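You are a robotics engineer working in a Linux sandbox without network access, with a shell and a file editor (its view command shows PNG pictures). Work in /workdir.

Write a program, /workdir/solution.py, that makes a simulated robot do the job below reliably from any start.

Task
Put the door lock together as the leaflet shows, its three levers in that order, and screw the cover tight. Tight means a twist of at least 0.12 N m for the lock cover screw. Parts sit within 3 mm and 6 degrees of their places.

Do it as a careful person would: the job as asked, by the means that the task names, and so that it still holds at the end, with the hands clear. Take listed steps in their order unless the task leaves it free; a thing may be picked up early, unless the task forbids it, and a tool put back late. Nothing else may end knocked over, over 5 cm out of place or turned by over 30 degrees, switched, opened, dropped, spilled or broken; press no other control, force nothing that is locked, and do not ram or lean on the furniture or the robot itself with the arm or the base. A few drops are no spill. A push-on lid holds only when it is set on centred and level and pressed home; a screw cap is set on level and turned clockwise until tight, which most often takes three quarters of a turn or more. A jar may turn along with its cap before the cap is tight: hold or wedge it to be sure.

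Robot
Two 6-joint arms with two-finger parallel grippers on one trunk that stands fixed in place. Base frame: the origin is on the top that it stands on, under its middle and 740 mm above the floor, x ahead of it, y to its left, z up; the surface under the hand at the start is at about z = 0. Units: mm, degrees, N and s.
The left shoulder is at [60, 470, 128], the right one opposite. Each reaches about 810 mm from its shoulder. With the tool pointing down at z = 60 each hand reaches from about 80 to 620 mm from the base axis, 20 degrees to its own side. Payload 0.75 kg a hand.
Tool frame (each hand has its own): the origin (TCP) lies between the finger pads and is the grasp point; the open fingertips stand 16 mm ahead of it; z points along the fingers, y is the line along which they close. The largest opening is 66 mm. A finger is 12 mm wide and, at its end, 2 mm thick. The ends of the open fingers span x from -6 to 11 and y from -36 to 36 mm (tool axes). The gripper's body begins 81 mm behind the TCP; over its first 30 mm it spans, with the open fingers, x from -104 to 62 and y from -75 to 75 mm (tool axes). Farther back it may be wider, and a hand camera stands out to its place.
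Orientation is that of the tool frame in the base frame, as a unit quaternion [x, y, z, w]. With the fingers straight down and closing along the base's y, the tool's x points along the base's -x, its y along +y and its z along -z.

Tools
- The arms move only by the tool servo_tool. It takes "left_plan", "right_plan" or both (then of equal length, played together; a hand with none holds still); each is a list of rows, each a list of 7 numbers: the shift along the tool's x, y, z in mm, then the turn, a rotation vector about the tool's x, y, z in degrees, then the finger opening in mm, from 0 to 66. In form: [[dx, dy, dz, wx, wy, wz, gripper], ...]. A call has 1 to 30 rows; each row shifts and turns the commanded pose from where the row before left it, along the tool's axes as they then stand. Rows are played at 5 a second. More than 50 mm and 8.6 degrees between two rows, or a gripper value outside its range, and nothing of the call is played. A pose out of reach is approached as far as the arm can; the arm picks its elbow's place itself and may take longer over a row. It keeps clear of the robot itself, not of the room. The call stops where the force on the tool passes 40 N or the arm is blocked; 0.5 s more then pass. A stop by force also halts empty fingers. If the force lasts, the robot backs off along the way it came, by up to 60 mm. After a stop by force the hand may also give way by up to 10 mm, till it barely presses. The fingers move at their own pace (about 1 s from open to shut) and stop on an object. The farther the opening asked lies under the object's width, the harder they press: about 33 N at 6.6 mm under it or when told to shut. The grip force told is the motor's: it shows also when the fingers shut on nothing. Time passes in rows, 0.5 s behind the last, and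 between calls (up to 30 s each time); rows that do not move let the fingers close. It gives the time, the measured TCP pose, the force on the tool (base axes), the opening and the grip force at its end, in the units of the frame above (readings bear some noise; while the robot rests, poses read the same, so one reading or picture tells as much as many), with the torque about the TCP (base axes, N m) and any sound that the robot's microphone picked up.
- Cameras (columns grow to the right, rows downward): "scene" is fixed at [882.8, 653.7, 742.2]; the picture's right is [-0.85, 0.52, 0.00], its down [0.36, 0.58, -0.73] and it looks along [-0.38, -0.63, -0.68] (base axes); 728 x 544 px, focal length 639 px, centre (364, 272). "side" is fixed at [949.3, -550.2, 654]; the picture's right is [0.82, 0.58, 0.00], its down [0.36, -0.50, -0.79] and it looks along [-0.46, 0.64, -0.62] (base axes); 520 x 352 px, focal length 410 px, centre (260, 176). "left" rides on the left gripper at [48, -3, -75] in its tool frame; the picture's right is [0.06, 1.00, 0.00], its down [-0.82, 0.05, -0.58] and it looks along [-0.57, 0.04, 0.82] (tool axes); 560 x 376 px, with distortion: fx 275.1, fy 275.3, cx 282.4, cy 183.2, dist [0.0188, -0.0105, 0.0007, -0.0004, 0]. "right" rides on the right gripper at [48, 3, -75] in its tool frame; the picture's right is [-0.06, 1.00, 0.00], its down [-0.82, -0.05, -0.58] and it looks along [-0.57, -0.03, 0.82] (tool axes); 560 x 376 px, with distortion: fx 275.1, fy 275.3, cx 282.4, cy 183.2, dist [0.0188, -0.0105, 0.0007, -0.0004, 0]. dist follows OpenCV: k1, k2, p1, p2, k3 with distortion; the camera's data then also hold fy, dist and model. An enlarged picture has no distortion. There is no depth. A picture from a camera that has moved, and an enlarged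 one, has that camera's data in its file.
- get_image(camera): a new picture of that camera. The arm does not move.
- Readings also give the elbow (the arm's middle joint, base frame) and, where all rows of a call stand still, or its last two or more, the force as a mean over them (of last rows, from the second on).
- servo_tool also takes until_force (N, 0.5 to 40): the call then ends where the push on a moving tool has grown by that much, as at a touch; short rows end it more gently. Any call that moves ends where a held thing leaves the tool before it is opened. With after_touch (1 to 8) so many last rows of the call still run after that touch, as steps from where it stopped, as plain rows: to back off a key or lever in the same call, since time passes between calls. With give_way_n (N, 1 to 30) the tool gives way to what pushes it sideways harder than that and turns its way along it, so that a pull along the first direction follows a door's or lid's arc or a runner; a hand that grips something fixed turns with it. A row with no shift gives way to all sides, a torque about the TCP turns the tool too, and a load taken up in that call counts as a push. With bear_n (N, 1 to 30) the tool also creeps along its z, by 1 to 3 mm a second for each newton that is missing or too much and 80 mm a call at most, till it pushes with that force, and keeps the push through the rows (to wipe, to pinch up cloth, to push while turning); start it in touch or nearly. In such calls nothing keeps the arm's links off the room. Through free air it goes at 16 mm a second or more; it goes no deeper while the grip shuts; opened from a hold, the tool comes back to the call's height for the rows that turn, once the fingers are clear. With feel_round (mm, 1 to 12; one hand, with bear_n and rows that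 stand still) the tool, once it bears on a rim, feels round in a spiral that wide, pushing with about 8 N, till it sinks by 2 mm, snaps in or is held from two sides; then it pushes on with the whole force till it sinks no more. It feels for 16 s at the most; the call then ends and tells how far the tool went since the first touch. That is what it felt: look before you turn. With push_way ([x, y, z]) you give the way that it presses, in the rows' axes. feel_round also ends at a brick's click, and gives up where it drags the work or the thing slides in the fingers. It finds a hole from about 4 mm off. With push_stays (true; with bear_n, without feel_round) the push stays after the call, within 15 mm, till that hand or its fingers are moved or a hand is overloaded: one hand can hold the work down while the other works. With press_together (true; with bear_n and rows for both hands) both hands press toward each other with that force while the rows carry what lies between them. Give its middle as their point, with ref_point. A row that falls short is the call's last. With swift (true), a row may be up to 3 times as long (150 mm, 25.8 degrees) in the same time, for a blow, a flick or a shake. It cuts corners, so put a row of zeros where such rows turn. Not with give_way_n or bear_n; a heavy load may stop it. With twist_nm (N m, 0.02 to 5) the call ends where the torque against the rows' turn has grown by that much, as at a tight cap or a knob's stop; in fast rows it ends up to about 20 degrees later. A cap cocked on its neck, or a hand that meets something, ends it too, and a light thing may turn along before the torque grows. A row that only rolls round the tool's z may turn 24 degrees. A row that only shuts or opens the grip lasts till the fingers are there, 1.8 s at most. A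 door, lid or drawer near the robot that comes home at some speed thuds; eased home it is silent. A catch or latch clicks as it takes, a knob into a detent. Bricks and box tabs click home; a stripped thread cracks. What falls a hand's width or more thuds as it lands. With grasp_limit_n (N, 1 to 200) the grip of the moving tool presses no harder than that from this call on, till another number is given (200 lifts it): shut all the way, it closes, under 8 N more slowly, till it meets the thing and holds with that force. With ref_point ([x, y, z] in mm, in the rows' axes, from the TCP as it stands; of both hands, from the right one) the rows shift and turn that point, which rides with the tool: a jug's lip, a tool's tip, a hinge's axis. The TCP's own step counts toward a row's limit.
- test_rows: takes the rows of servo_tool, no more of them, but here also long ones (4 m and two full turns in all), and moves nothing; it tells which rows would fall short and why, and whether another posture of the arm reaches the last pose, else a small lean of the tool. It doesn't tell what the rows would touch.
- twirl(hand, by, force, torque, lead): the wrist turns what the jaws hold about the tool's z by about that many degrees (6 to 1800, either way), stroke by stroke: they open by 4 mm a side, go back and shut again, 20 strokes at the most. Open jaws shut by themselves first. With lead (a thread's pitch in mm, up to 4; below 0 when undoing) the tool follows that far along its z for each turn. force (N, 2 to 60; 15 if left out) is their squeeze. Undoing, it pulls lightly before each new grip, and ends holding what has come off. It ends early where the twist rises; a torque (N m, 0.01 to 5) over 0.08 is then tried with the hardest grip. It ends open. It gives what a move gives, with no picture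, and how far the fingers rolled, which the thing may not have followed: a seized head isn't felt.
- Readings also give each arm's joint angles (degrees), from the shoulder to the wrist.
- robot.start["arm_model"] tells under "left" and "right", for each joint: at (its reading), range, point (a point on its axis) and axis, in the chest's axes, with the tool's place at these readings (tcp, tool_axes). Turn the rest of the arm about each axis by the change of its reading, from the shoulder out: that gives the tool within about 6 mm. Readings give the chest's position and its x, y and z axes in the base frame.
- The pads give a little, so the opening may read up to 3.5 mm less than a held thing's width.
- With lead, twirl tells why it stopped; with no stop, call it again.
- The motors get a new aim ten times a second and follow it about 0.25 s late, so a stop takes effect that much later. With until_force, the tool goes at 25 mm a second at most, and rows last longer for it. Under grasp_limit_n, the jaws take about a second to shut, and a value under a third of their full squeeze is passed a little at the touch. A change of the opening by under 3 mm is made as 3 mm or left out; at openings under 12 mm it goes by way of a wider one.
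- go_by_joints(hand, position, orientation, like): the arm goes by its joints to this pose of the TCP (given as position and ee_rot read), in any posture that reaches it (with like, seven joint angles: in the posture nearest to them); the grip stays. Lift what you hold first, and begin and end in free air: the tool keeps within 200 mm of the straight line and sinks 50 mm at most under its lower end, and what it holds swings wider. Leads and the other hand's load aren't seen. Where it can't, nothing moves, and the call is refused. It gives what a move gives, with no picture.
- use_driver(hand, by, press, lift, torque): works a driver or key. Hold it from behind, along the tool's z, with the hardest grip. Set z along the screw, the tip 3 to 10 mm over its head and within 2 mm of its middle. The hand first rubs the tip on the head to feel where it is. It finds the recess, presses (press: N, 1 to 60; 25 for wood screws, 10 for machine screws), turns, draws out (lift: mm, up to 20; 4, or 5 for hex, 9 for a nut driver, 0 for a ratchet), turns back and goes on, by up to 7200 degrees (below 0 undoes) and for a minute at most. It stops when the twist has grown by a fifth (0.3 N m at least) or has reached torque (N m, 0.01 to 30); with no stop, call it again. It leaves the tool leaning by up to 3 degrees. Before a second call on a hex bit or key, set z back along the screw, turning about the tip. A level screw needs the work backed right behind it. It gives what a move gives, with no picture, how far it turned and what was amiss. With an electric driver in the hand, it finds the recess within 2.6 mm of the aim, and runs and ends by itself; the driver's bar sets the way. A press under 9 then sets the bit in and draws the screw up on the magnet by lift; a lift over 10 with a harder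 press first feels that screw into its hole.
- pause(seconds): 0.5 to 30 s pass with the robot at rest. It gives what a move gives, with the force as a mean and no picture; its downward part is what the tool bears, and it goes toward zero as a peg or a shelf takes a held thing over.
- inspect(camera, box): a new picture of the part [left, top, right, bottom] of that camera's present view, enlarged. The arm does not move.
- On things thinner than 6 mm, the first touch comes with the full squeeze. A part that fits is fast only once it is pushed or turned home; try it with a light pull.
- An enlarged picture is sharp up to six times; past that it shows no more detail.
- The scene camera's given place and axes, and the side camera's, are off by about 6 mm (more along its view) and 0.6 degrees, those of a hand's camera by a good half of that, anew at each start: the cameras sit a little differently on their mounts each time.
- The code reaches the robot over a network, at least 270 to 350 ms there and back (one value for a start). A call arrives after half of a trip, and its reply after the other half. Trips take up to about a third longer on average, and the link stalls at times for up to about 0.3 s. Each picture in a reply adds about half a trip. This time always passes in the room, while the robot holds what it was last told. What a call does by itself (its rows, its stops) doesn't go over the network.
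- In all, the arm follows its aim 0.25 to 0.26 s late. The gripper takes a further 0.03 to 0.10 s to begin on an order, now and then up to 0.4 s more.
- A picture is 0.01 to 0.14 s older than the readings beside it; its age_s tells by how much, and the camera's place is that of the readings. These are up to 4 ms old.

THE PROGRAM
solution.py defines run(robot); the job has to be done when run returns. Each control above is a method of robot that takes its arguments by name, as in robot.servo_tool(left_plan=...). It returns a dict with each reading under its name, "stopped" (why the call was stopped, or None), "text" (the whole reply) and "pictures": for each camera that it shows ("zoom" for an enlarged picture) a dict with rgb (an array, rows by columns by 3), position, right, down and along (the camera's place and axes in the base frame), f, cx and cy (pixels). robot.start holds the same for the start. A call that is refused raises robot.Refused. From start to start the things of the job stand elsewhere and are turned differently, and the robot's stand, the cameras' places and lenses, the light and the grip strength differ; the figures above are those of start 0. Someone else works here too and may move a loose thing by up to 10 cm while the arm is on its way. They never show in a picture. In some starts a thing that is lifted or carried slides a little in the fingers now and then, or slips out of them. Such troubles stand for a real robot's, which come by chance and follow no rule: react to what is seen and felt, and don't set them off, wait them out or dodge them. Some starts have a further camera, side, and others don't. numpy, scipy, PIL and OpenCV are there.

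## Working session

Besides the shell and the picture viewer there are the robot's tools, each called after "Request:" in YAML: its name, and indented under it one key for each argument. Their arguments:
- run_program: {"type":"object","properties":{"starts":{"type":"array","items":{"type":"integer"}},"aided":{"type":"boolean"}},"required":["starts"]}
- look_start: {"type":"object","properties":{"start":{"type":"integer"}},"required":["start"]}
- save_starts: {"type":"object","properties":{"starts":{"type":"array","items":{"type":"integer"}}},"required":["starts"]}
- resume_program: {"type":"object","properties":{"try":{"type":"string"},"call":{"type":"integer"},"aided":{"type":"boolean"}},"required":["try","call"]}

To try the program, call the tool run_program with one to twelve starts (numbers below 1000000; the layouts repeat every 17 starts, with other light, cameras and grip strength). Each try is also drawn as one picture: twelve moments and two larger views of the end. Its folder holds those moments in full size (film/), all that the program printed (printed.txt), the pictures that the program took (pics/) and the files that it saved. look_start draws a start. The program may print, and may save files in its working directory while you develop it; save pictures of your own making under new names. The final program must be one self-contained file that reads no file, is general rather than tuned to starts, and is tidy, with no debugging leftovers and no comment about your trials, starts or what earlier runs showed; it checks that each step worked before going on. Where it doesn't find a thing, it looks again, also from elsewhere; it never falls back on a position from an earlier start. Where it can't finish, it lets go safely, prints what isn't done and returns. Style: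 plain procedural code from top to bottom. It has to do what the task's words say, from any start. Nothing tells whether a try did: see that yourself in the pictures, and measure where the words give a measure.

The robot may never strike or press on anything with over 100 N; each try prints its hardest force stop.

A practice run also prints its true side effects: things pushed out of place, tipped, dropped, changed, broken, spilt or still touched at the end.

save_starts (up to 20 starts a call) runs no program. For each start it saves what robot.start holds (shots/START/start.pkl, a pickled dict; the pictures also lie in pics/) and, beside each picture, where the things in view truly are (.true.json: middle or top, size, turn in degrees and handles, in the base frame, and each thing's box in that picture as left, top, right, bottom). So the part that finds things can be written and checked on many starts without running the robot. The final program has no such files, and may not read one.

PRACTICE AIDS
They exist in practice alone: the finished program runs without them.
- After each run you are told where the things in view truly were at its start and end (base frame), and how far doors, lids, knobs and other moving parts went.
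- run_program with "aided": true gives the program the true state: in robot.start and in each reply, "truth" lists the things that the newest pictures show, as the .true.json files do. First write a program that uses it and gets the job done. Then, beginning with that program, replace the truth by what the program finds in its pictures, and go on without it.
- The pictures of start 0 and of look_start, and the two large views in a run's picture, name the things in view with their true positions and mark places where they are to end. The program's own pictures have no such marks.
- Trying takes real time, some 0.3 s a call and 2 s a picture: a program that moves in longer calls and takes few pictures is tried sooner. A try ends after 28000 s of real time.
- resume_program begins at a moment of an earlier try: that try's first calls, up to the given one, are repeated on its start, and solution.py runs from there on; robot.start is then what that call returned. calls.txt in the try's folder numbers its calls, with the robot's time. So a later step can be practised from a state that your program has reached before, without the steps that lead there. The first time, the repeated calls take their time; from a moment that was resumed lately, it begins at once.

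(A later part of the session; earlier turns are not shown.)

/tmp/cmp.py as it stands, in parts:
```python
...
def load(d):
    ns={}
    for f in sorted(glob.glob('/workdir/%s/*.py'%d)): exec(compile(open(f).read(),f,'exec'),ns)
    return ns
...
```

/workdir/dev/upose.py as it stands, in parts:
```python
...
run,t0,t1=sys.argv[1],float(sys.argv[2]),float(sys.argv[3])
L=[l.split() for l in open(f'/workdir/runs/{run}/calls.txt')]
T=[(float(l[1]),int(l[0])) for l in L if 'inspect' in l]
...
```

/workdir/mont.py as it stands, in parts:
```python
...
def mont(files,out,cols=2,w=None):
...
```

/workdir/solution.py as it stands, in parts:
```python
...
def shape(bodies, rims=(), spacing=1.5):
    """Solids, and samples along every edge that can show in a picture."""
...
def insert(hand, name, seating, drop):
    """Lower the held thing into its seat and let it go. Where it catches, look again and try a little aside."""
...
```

View /tmp/m.png

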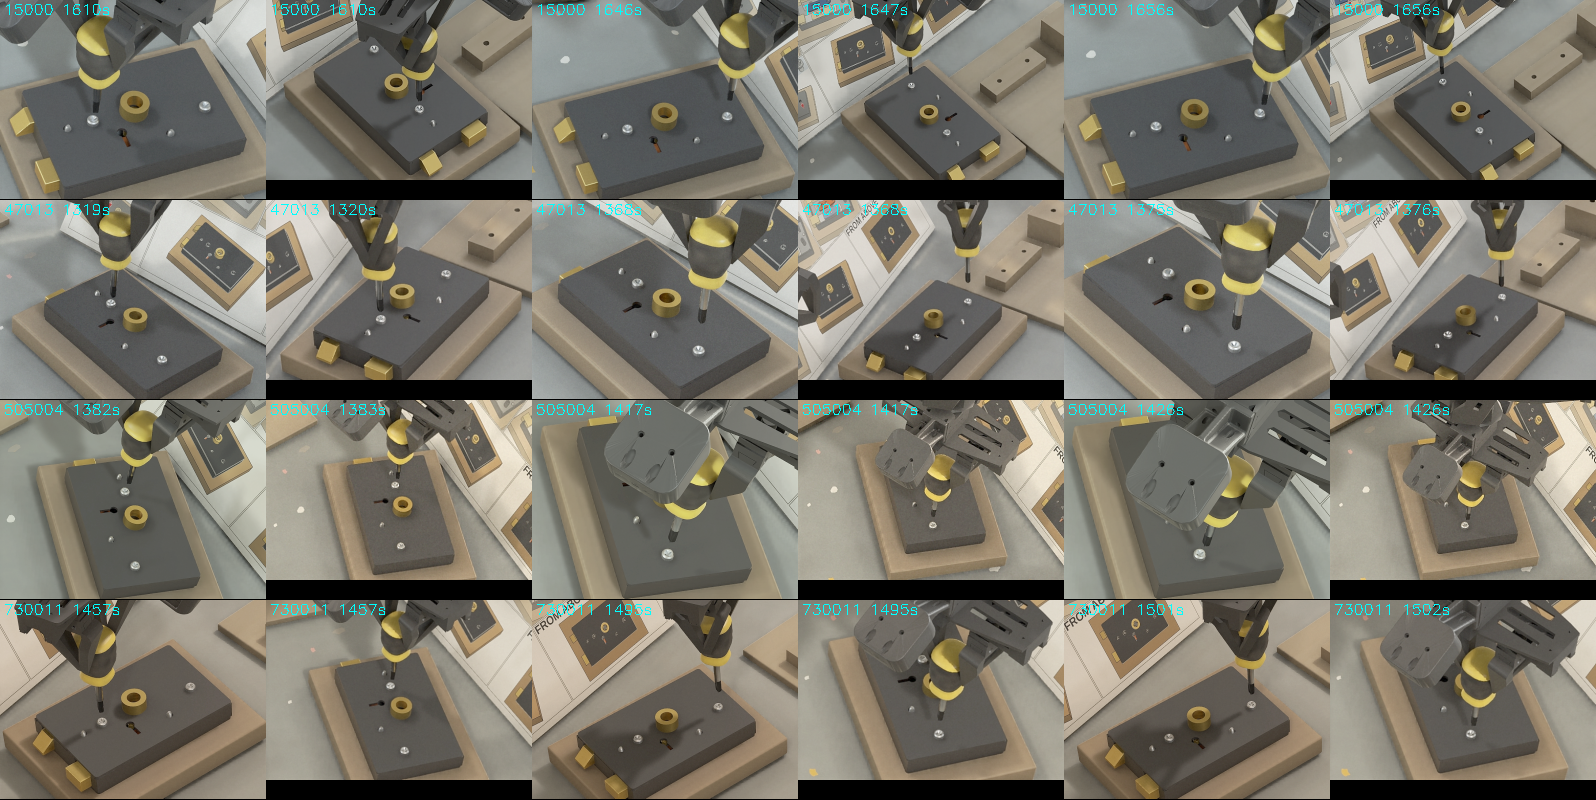

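```bash
cd /workdir && cmp solution.py solution_046.py && cat > /tmp/s.py <<'E'
import pickle,numpy as np,cv2,sys
from PIL import Image
sys.path.insert(0,'/workdir'); from mont import mont
res=pickle.load(open('/tmp/rows.pkl','rb'))
s=sys.argv[1]; t0,t1=float(sys.argv[2]),float(sys.argv[3])
def tile(f,t,W=160,H=120):
    im=np.array(Image.open(f).convert('RGB')); k=min(W/im.shape[1],H/im.shape[0]); im=cv2.resize(im,None,fx=k,fy=k,interpolation=cv2.INTER_AREA)
    c=np.zeros((H,W,3),np.uint8); c[:im.shape[0],:im.shape[1]]=(255*(im[:H,:W]/255.)**.75); cv2.putText(c,t,(2,11),0,.42,(0,255,255),1); return c
rows=[r for r in res[s] if r[3][2]<600 and t0<=r[0]<=t1]
keep=[r for k,r in enumerate(rows) if k+1==len(rows) or np.abs(np.array(rows[k+1][3])-r[3]).max()>4]
print(len(rows),len(keep))
mont([tile(r[2],'%.0f'%r[0]) for r in keep[:130]],sys.argv[4],11,160)
E
python /tmp/s.py 15000 100 1560 /tmp/m1.png; python /tmp/s.py 140008 100 1560 /tmp/m2.png
```

```text
247 165
253 154
```

View /tmp/m1.png

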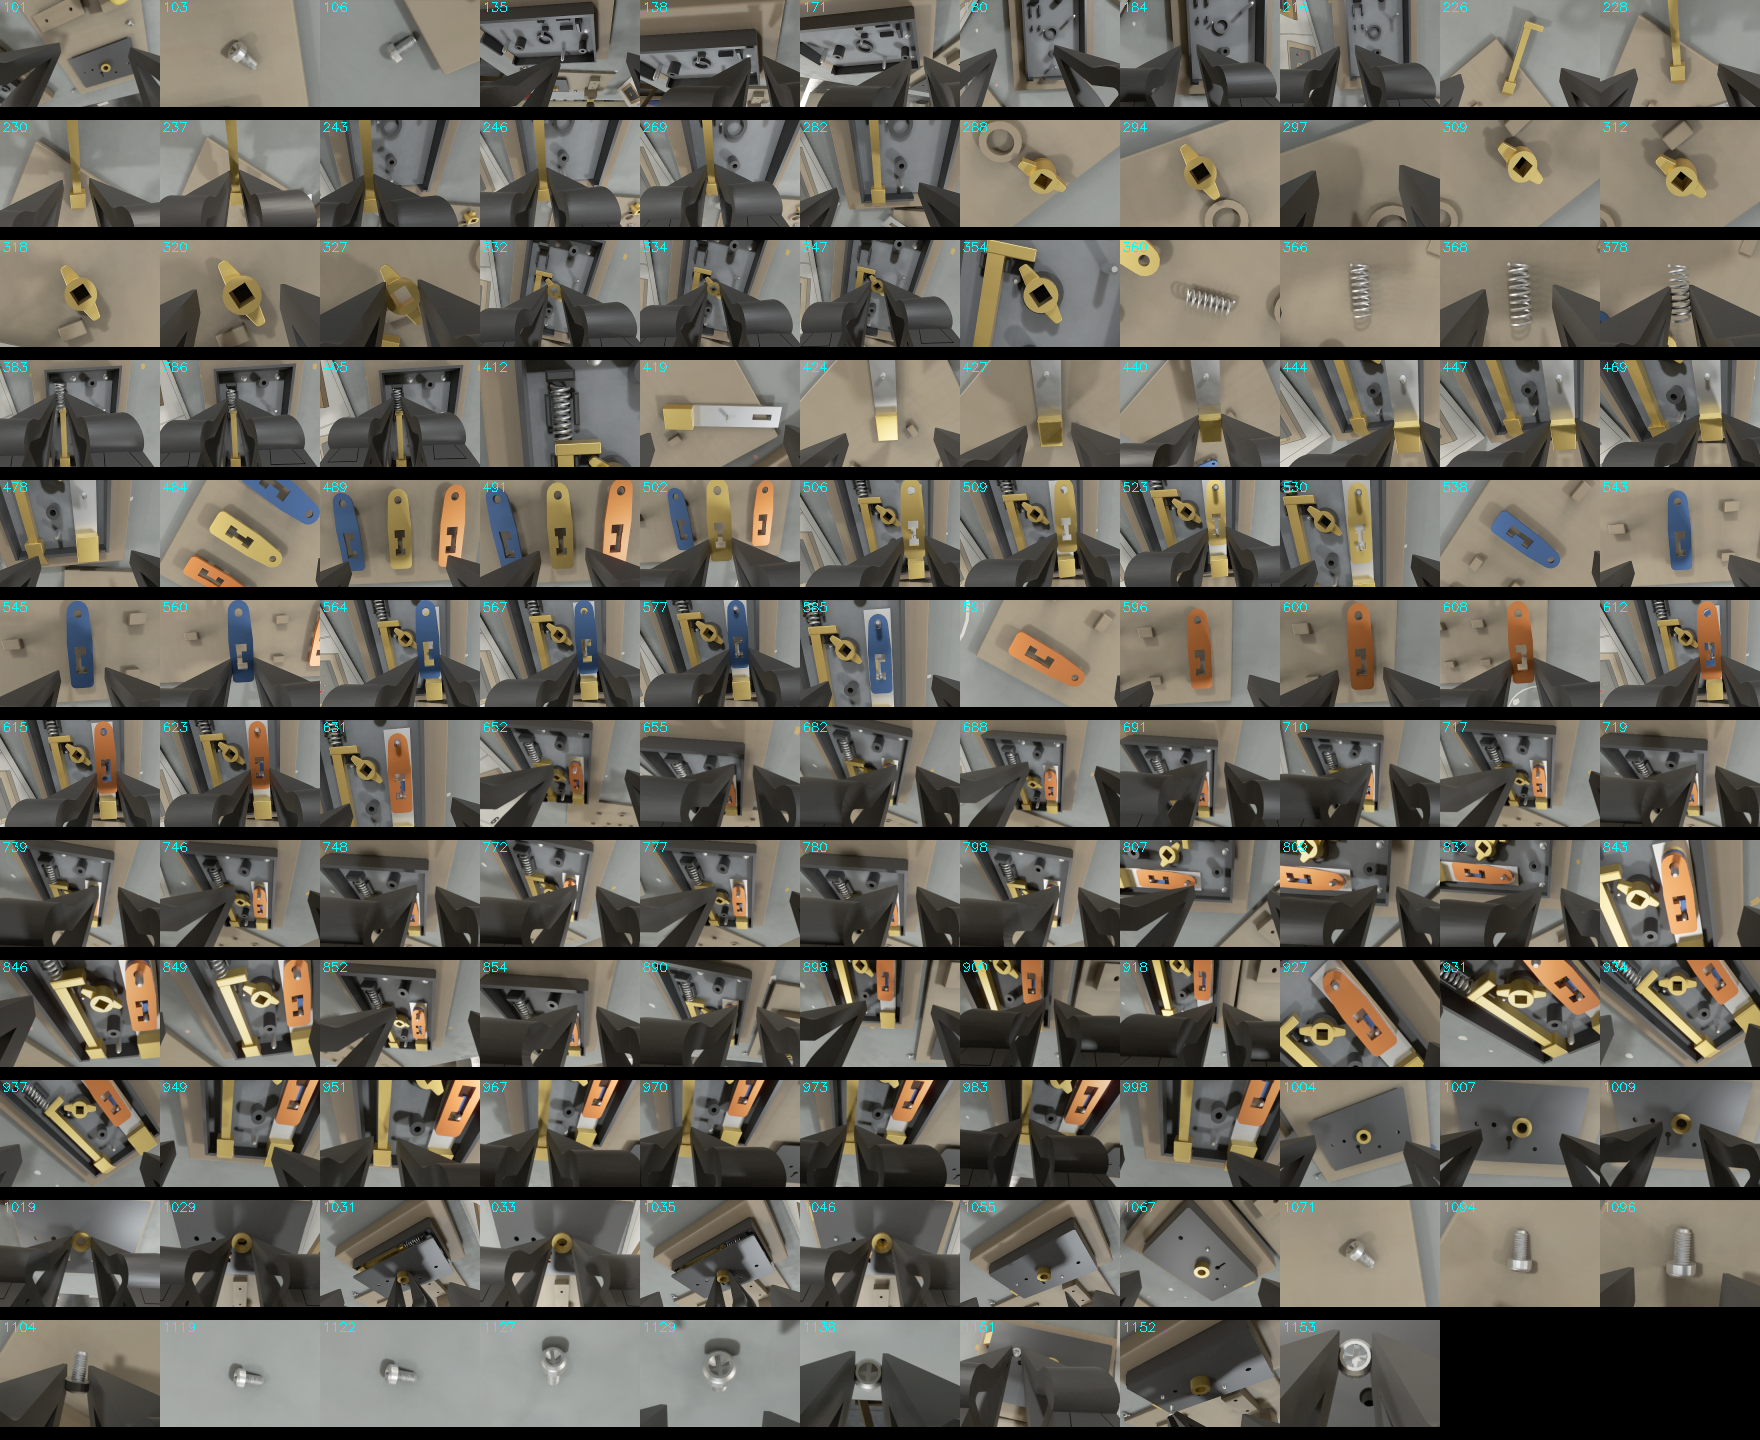

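View /tmp/m2.png

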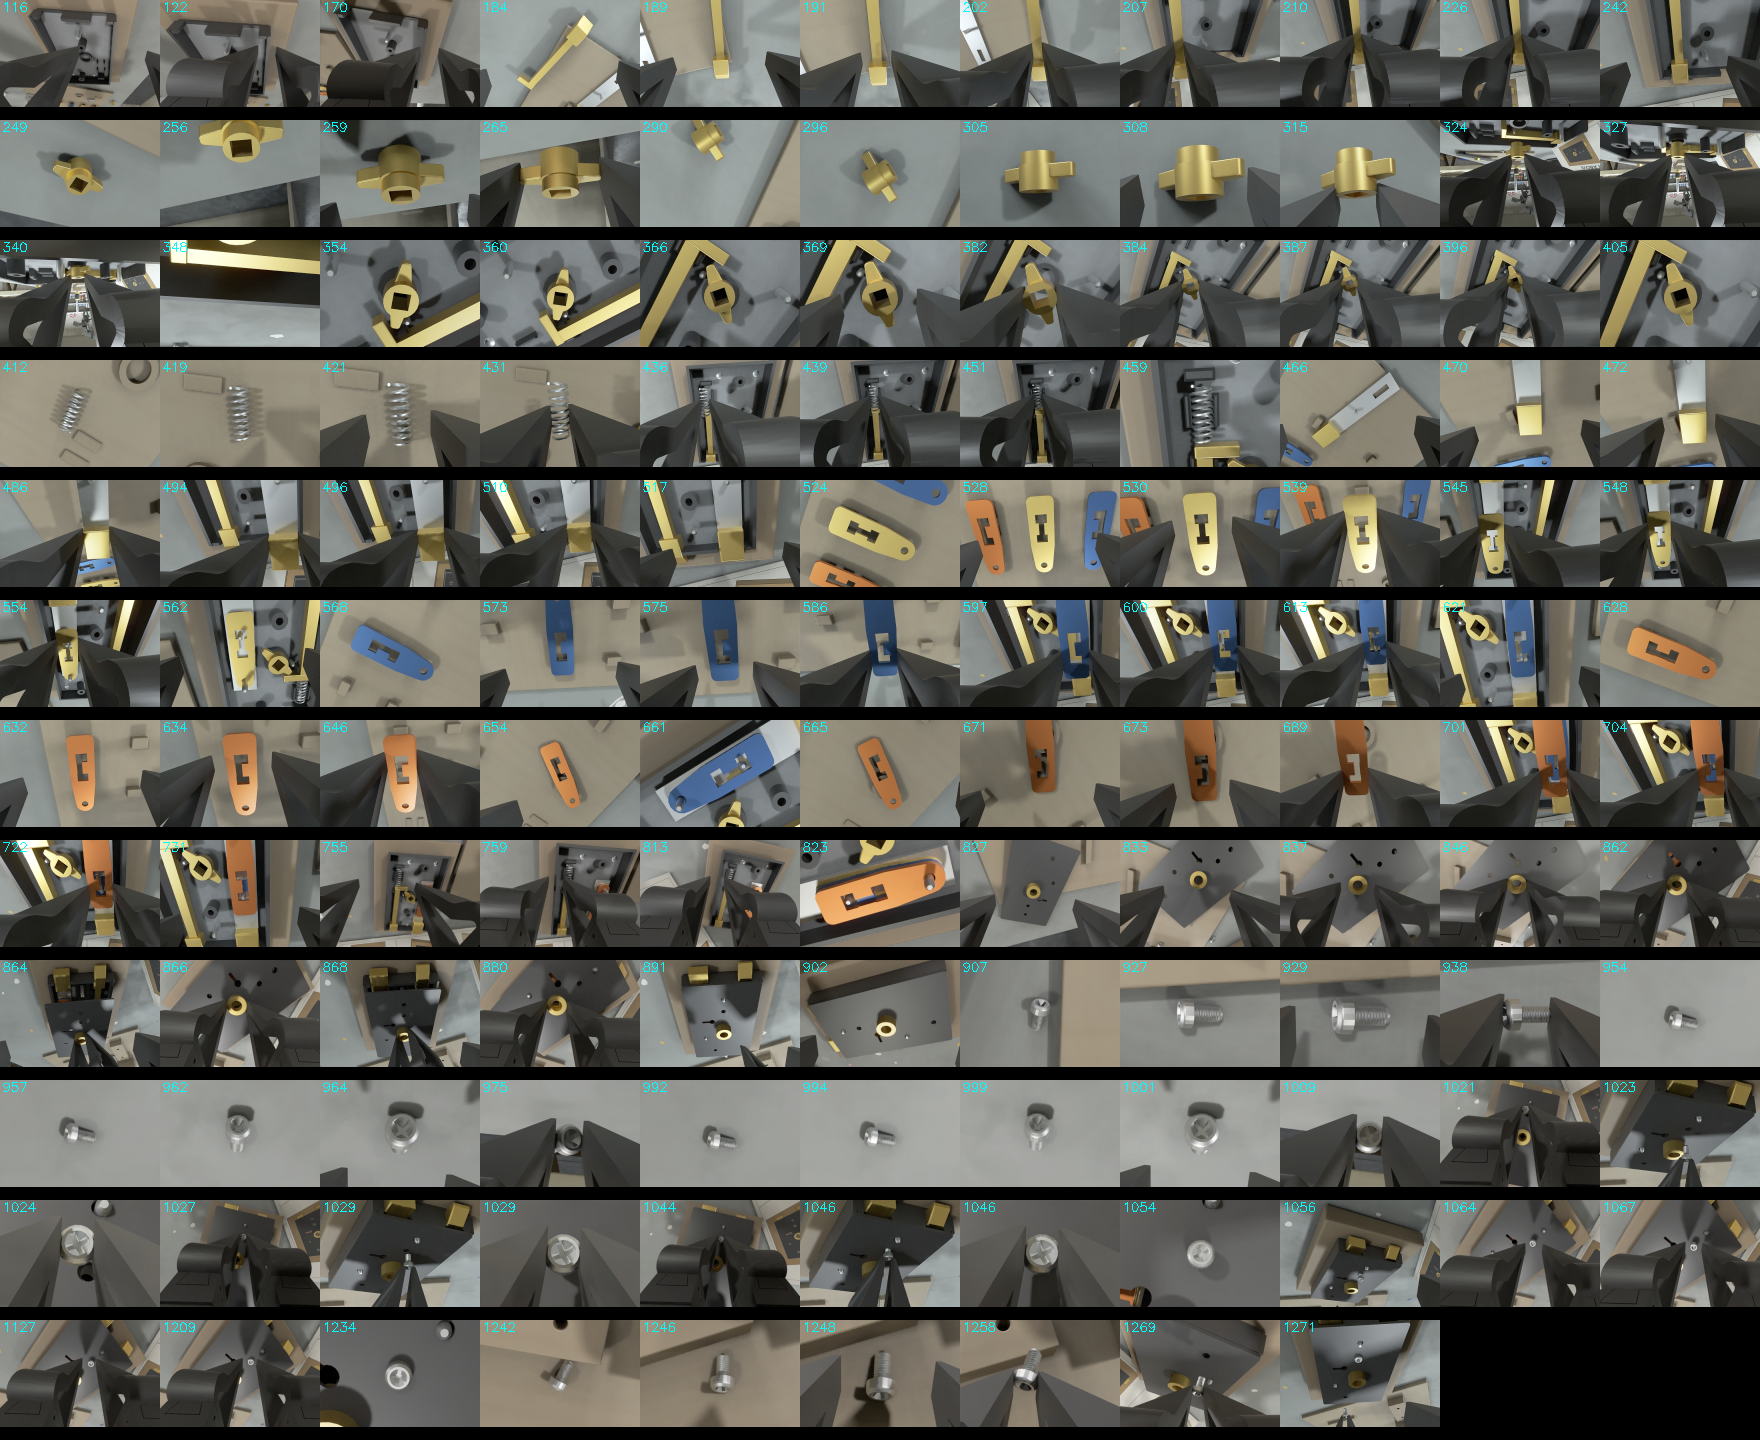

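```bash
cd /workdir && sed -i 's/keep\[:130\]\],sys.argv\[4\],11,160)/keep],sys.argv[4],14,128)/; s/W=160,H=120/W=128,H=90/' /tmp/s.py && for s in 1207 2602 9014 28006 47013 83003 260013 505004 730011 960012; do python /tmp/s.py $s 100 2000 /tmp/s_$s.png; done; python /tmp/s.py 15000 1150 2000 /tmp/ta.png; python /tmp/s.py 140008 1255 2000 /tmp/tb.png; python -c "
from PIL import Image
a,b=Image.open('/tmp/ta.png'),Image.open('/tmp/tb.png'); c=Image.new('RGB',(a.width,a.height+b.height+20)); c.paste(a,(0,0)); c.paste(b,(0,a.height+20)); c.save('/tmp/s_tails.png')"
```

```text
210 131
228 146
269 167
225 142
215 136
205 129
211 137
251 149
246 154
225 141
84 54
50 31
```

View /tmp/s_1207.png

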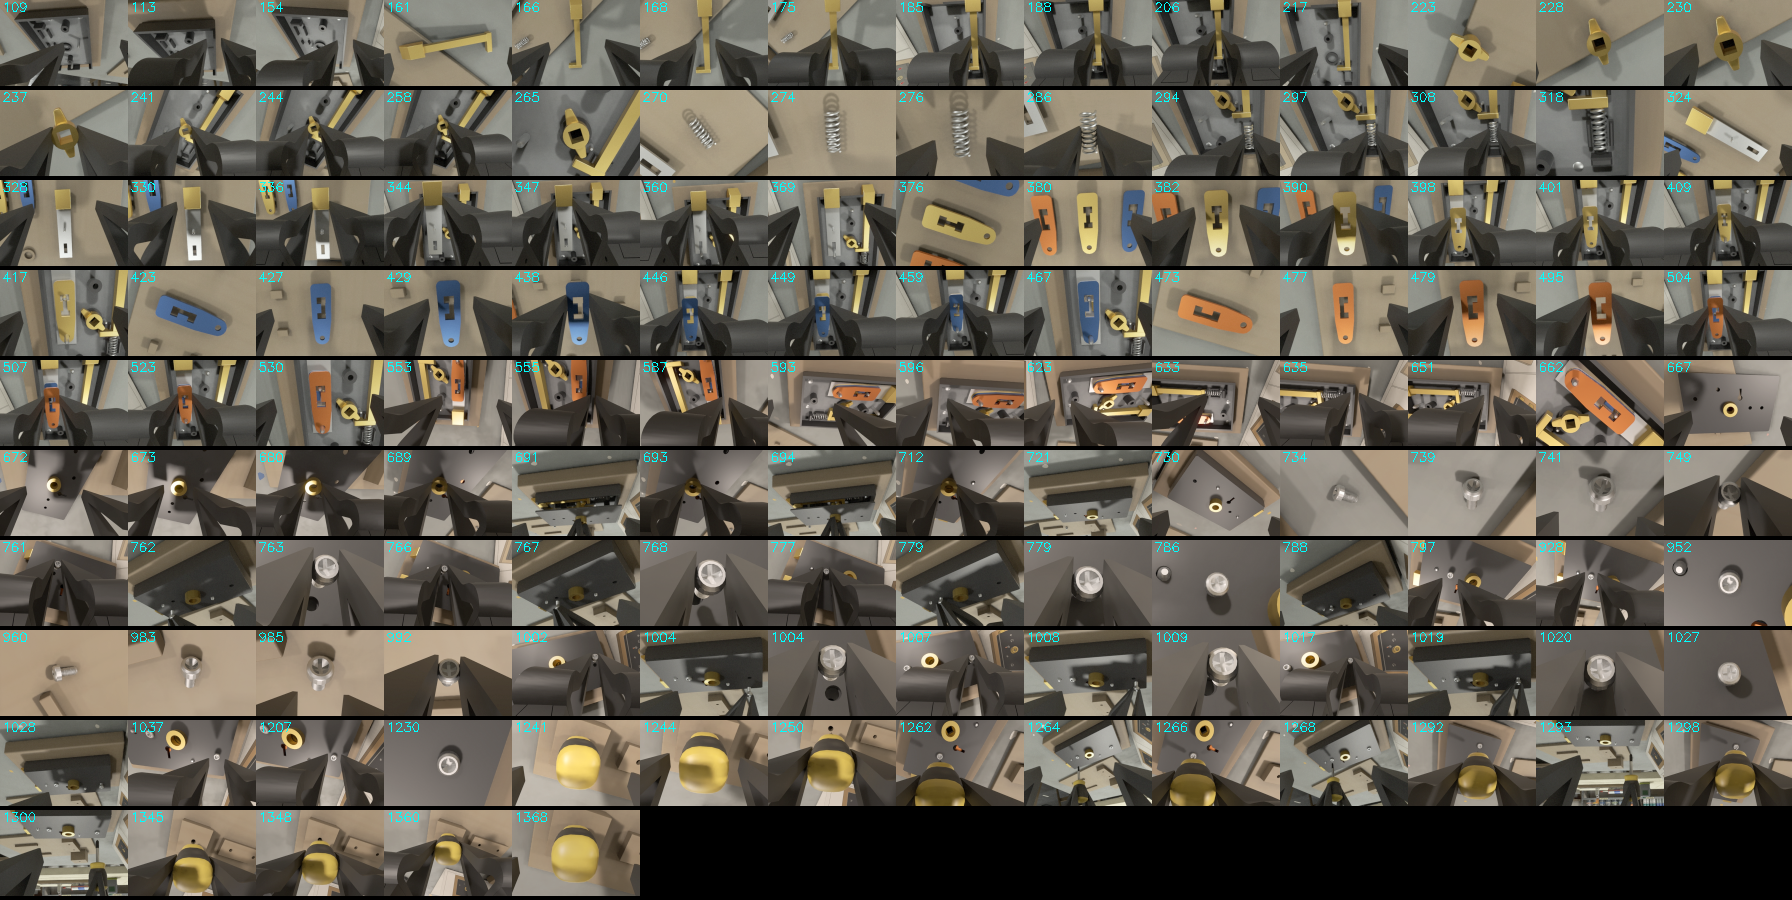

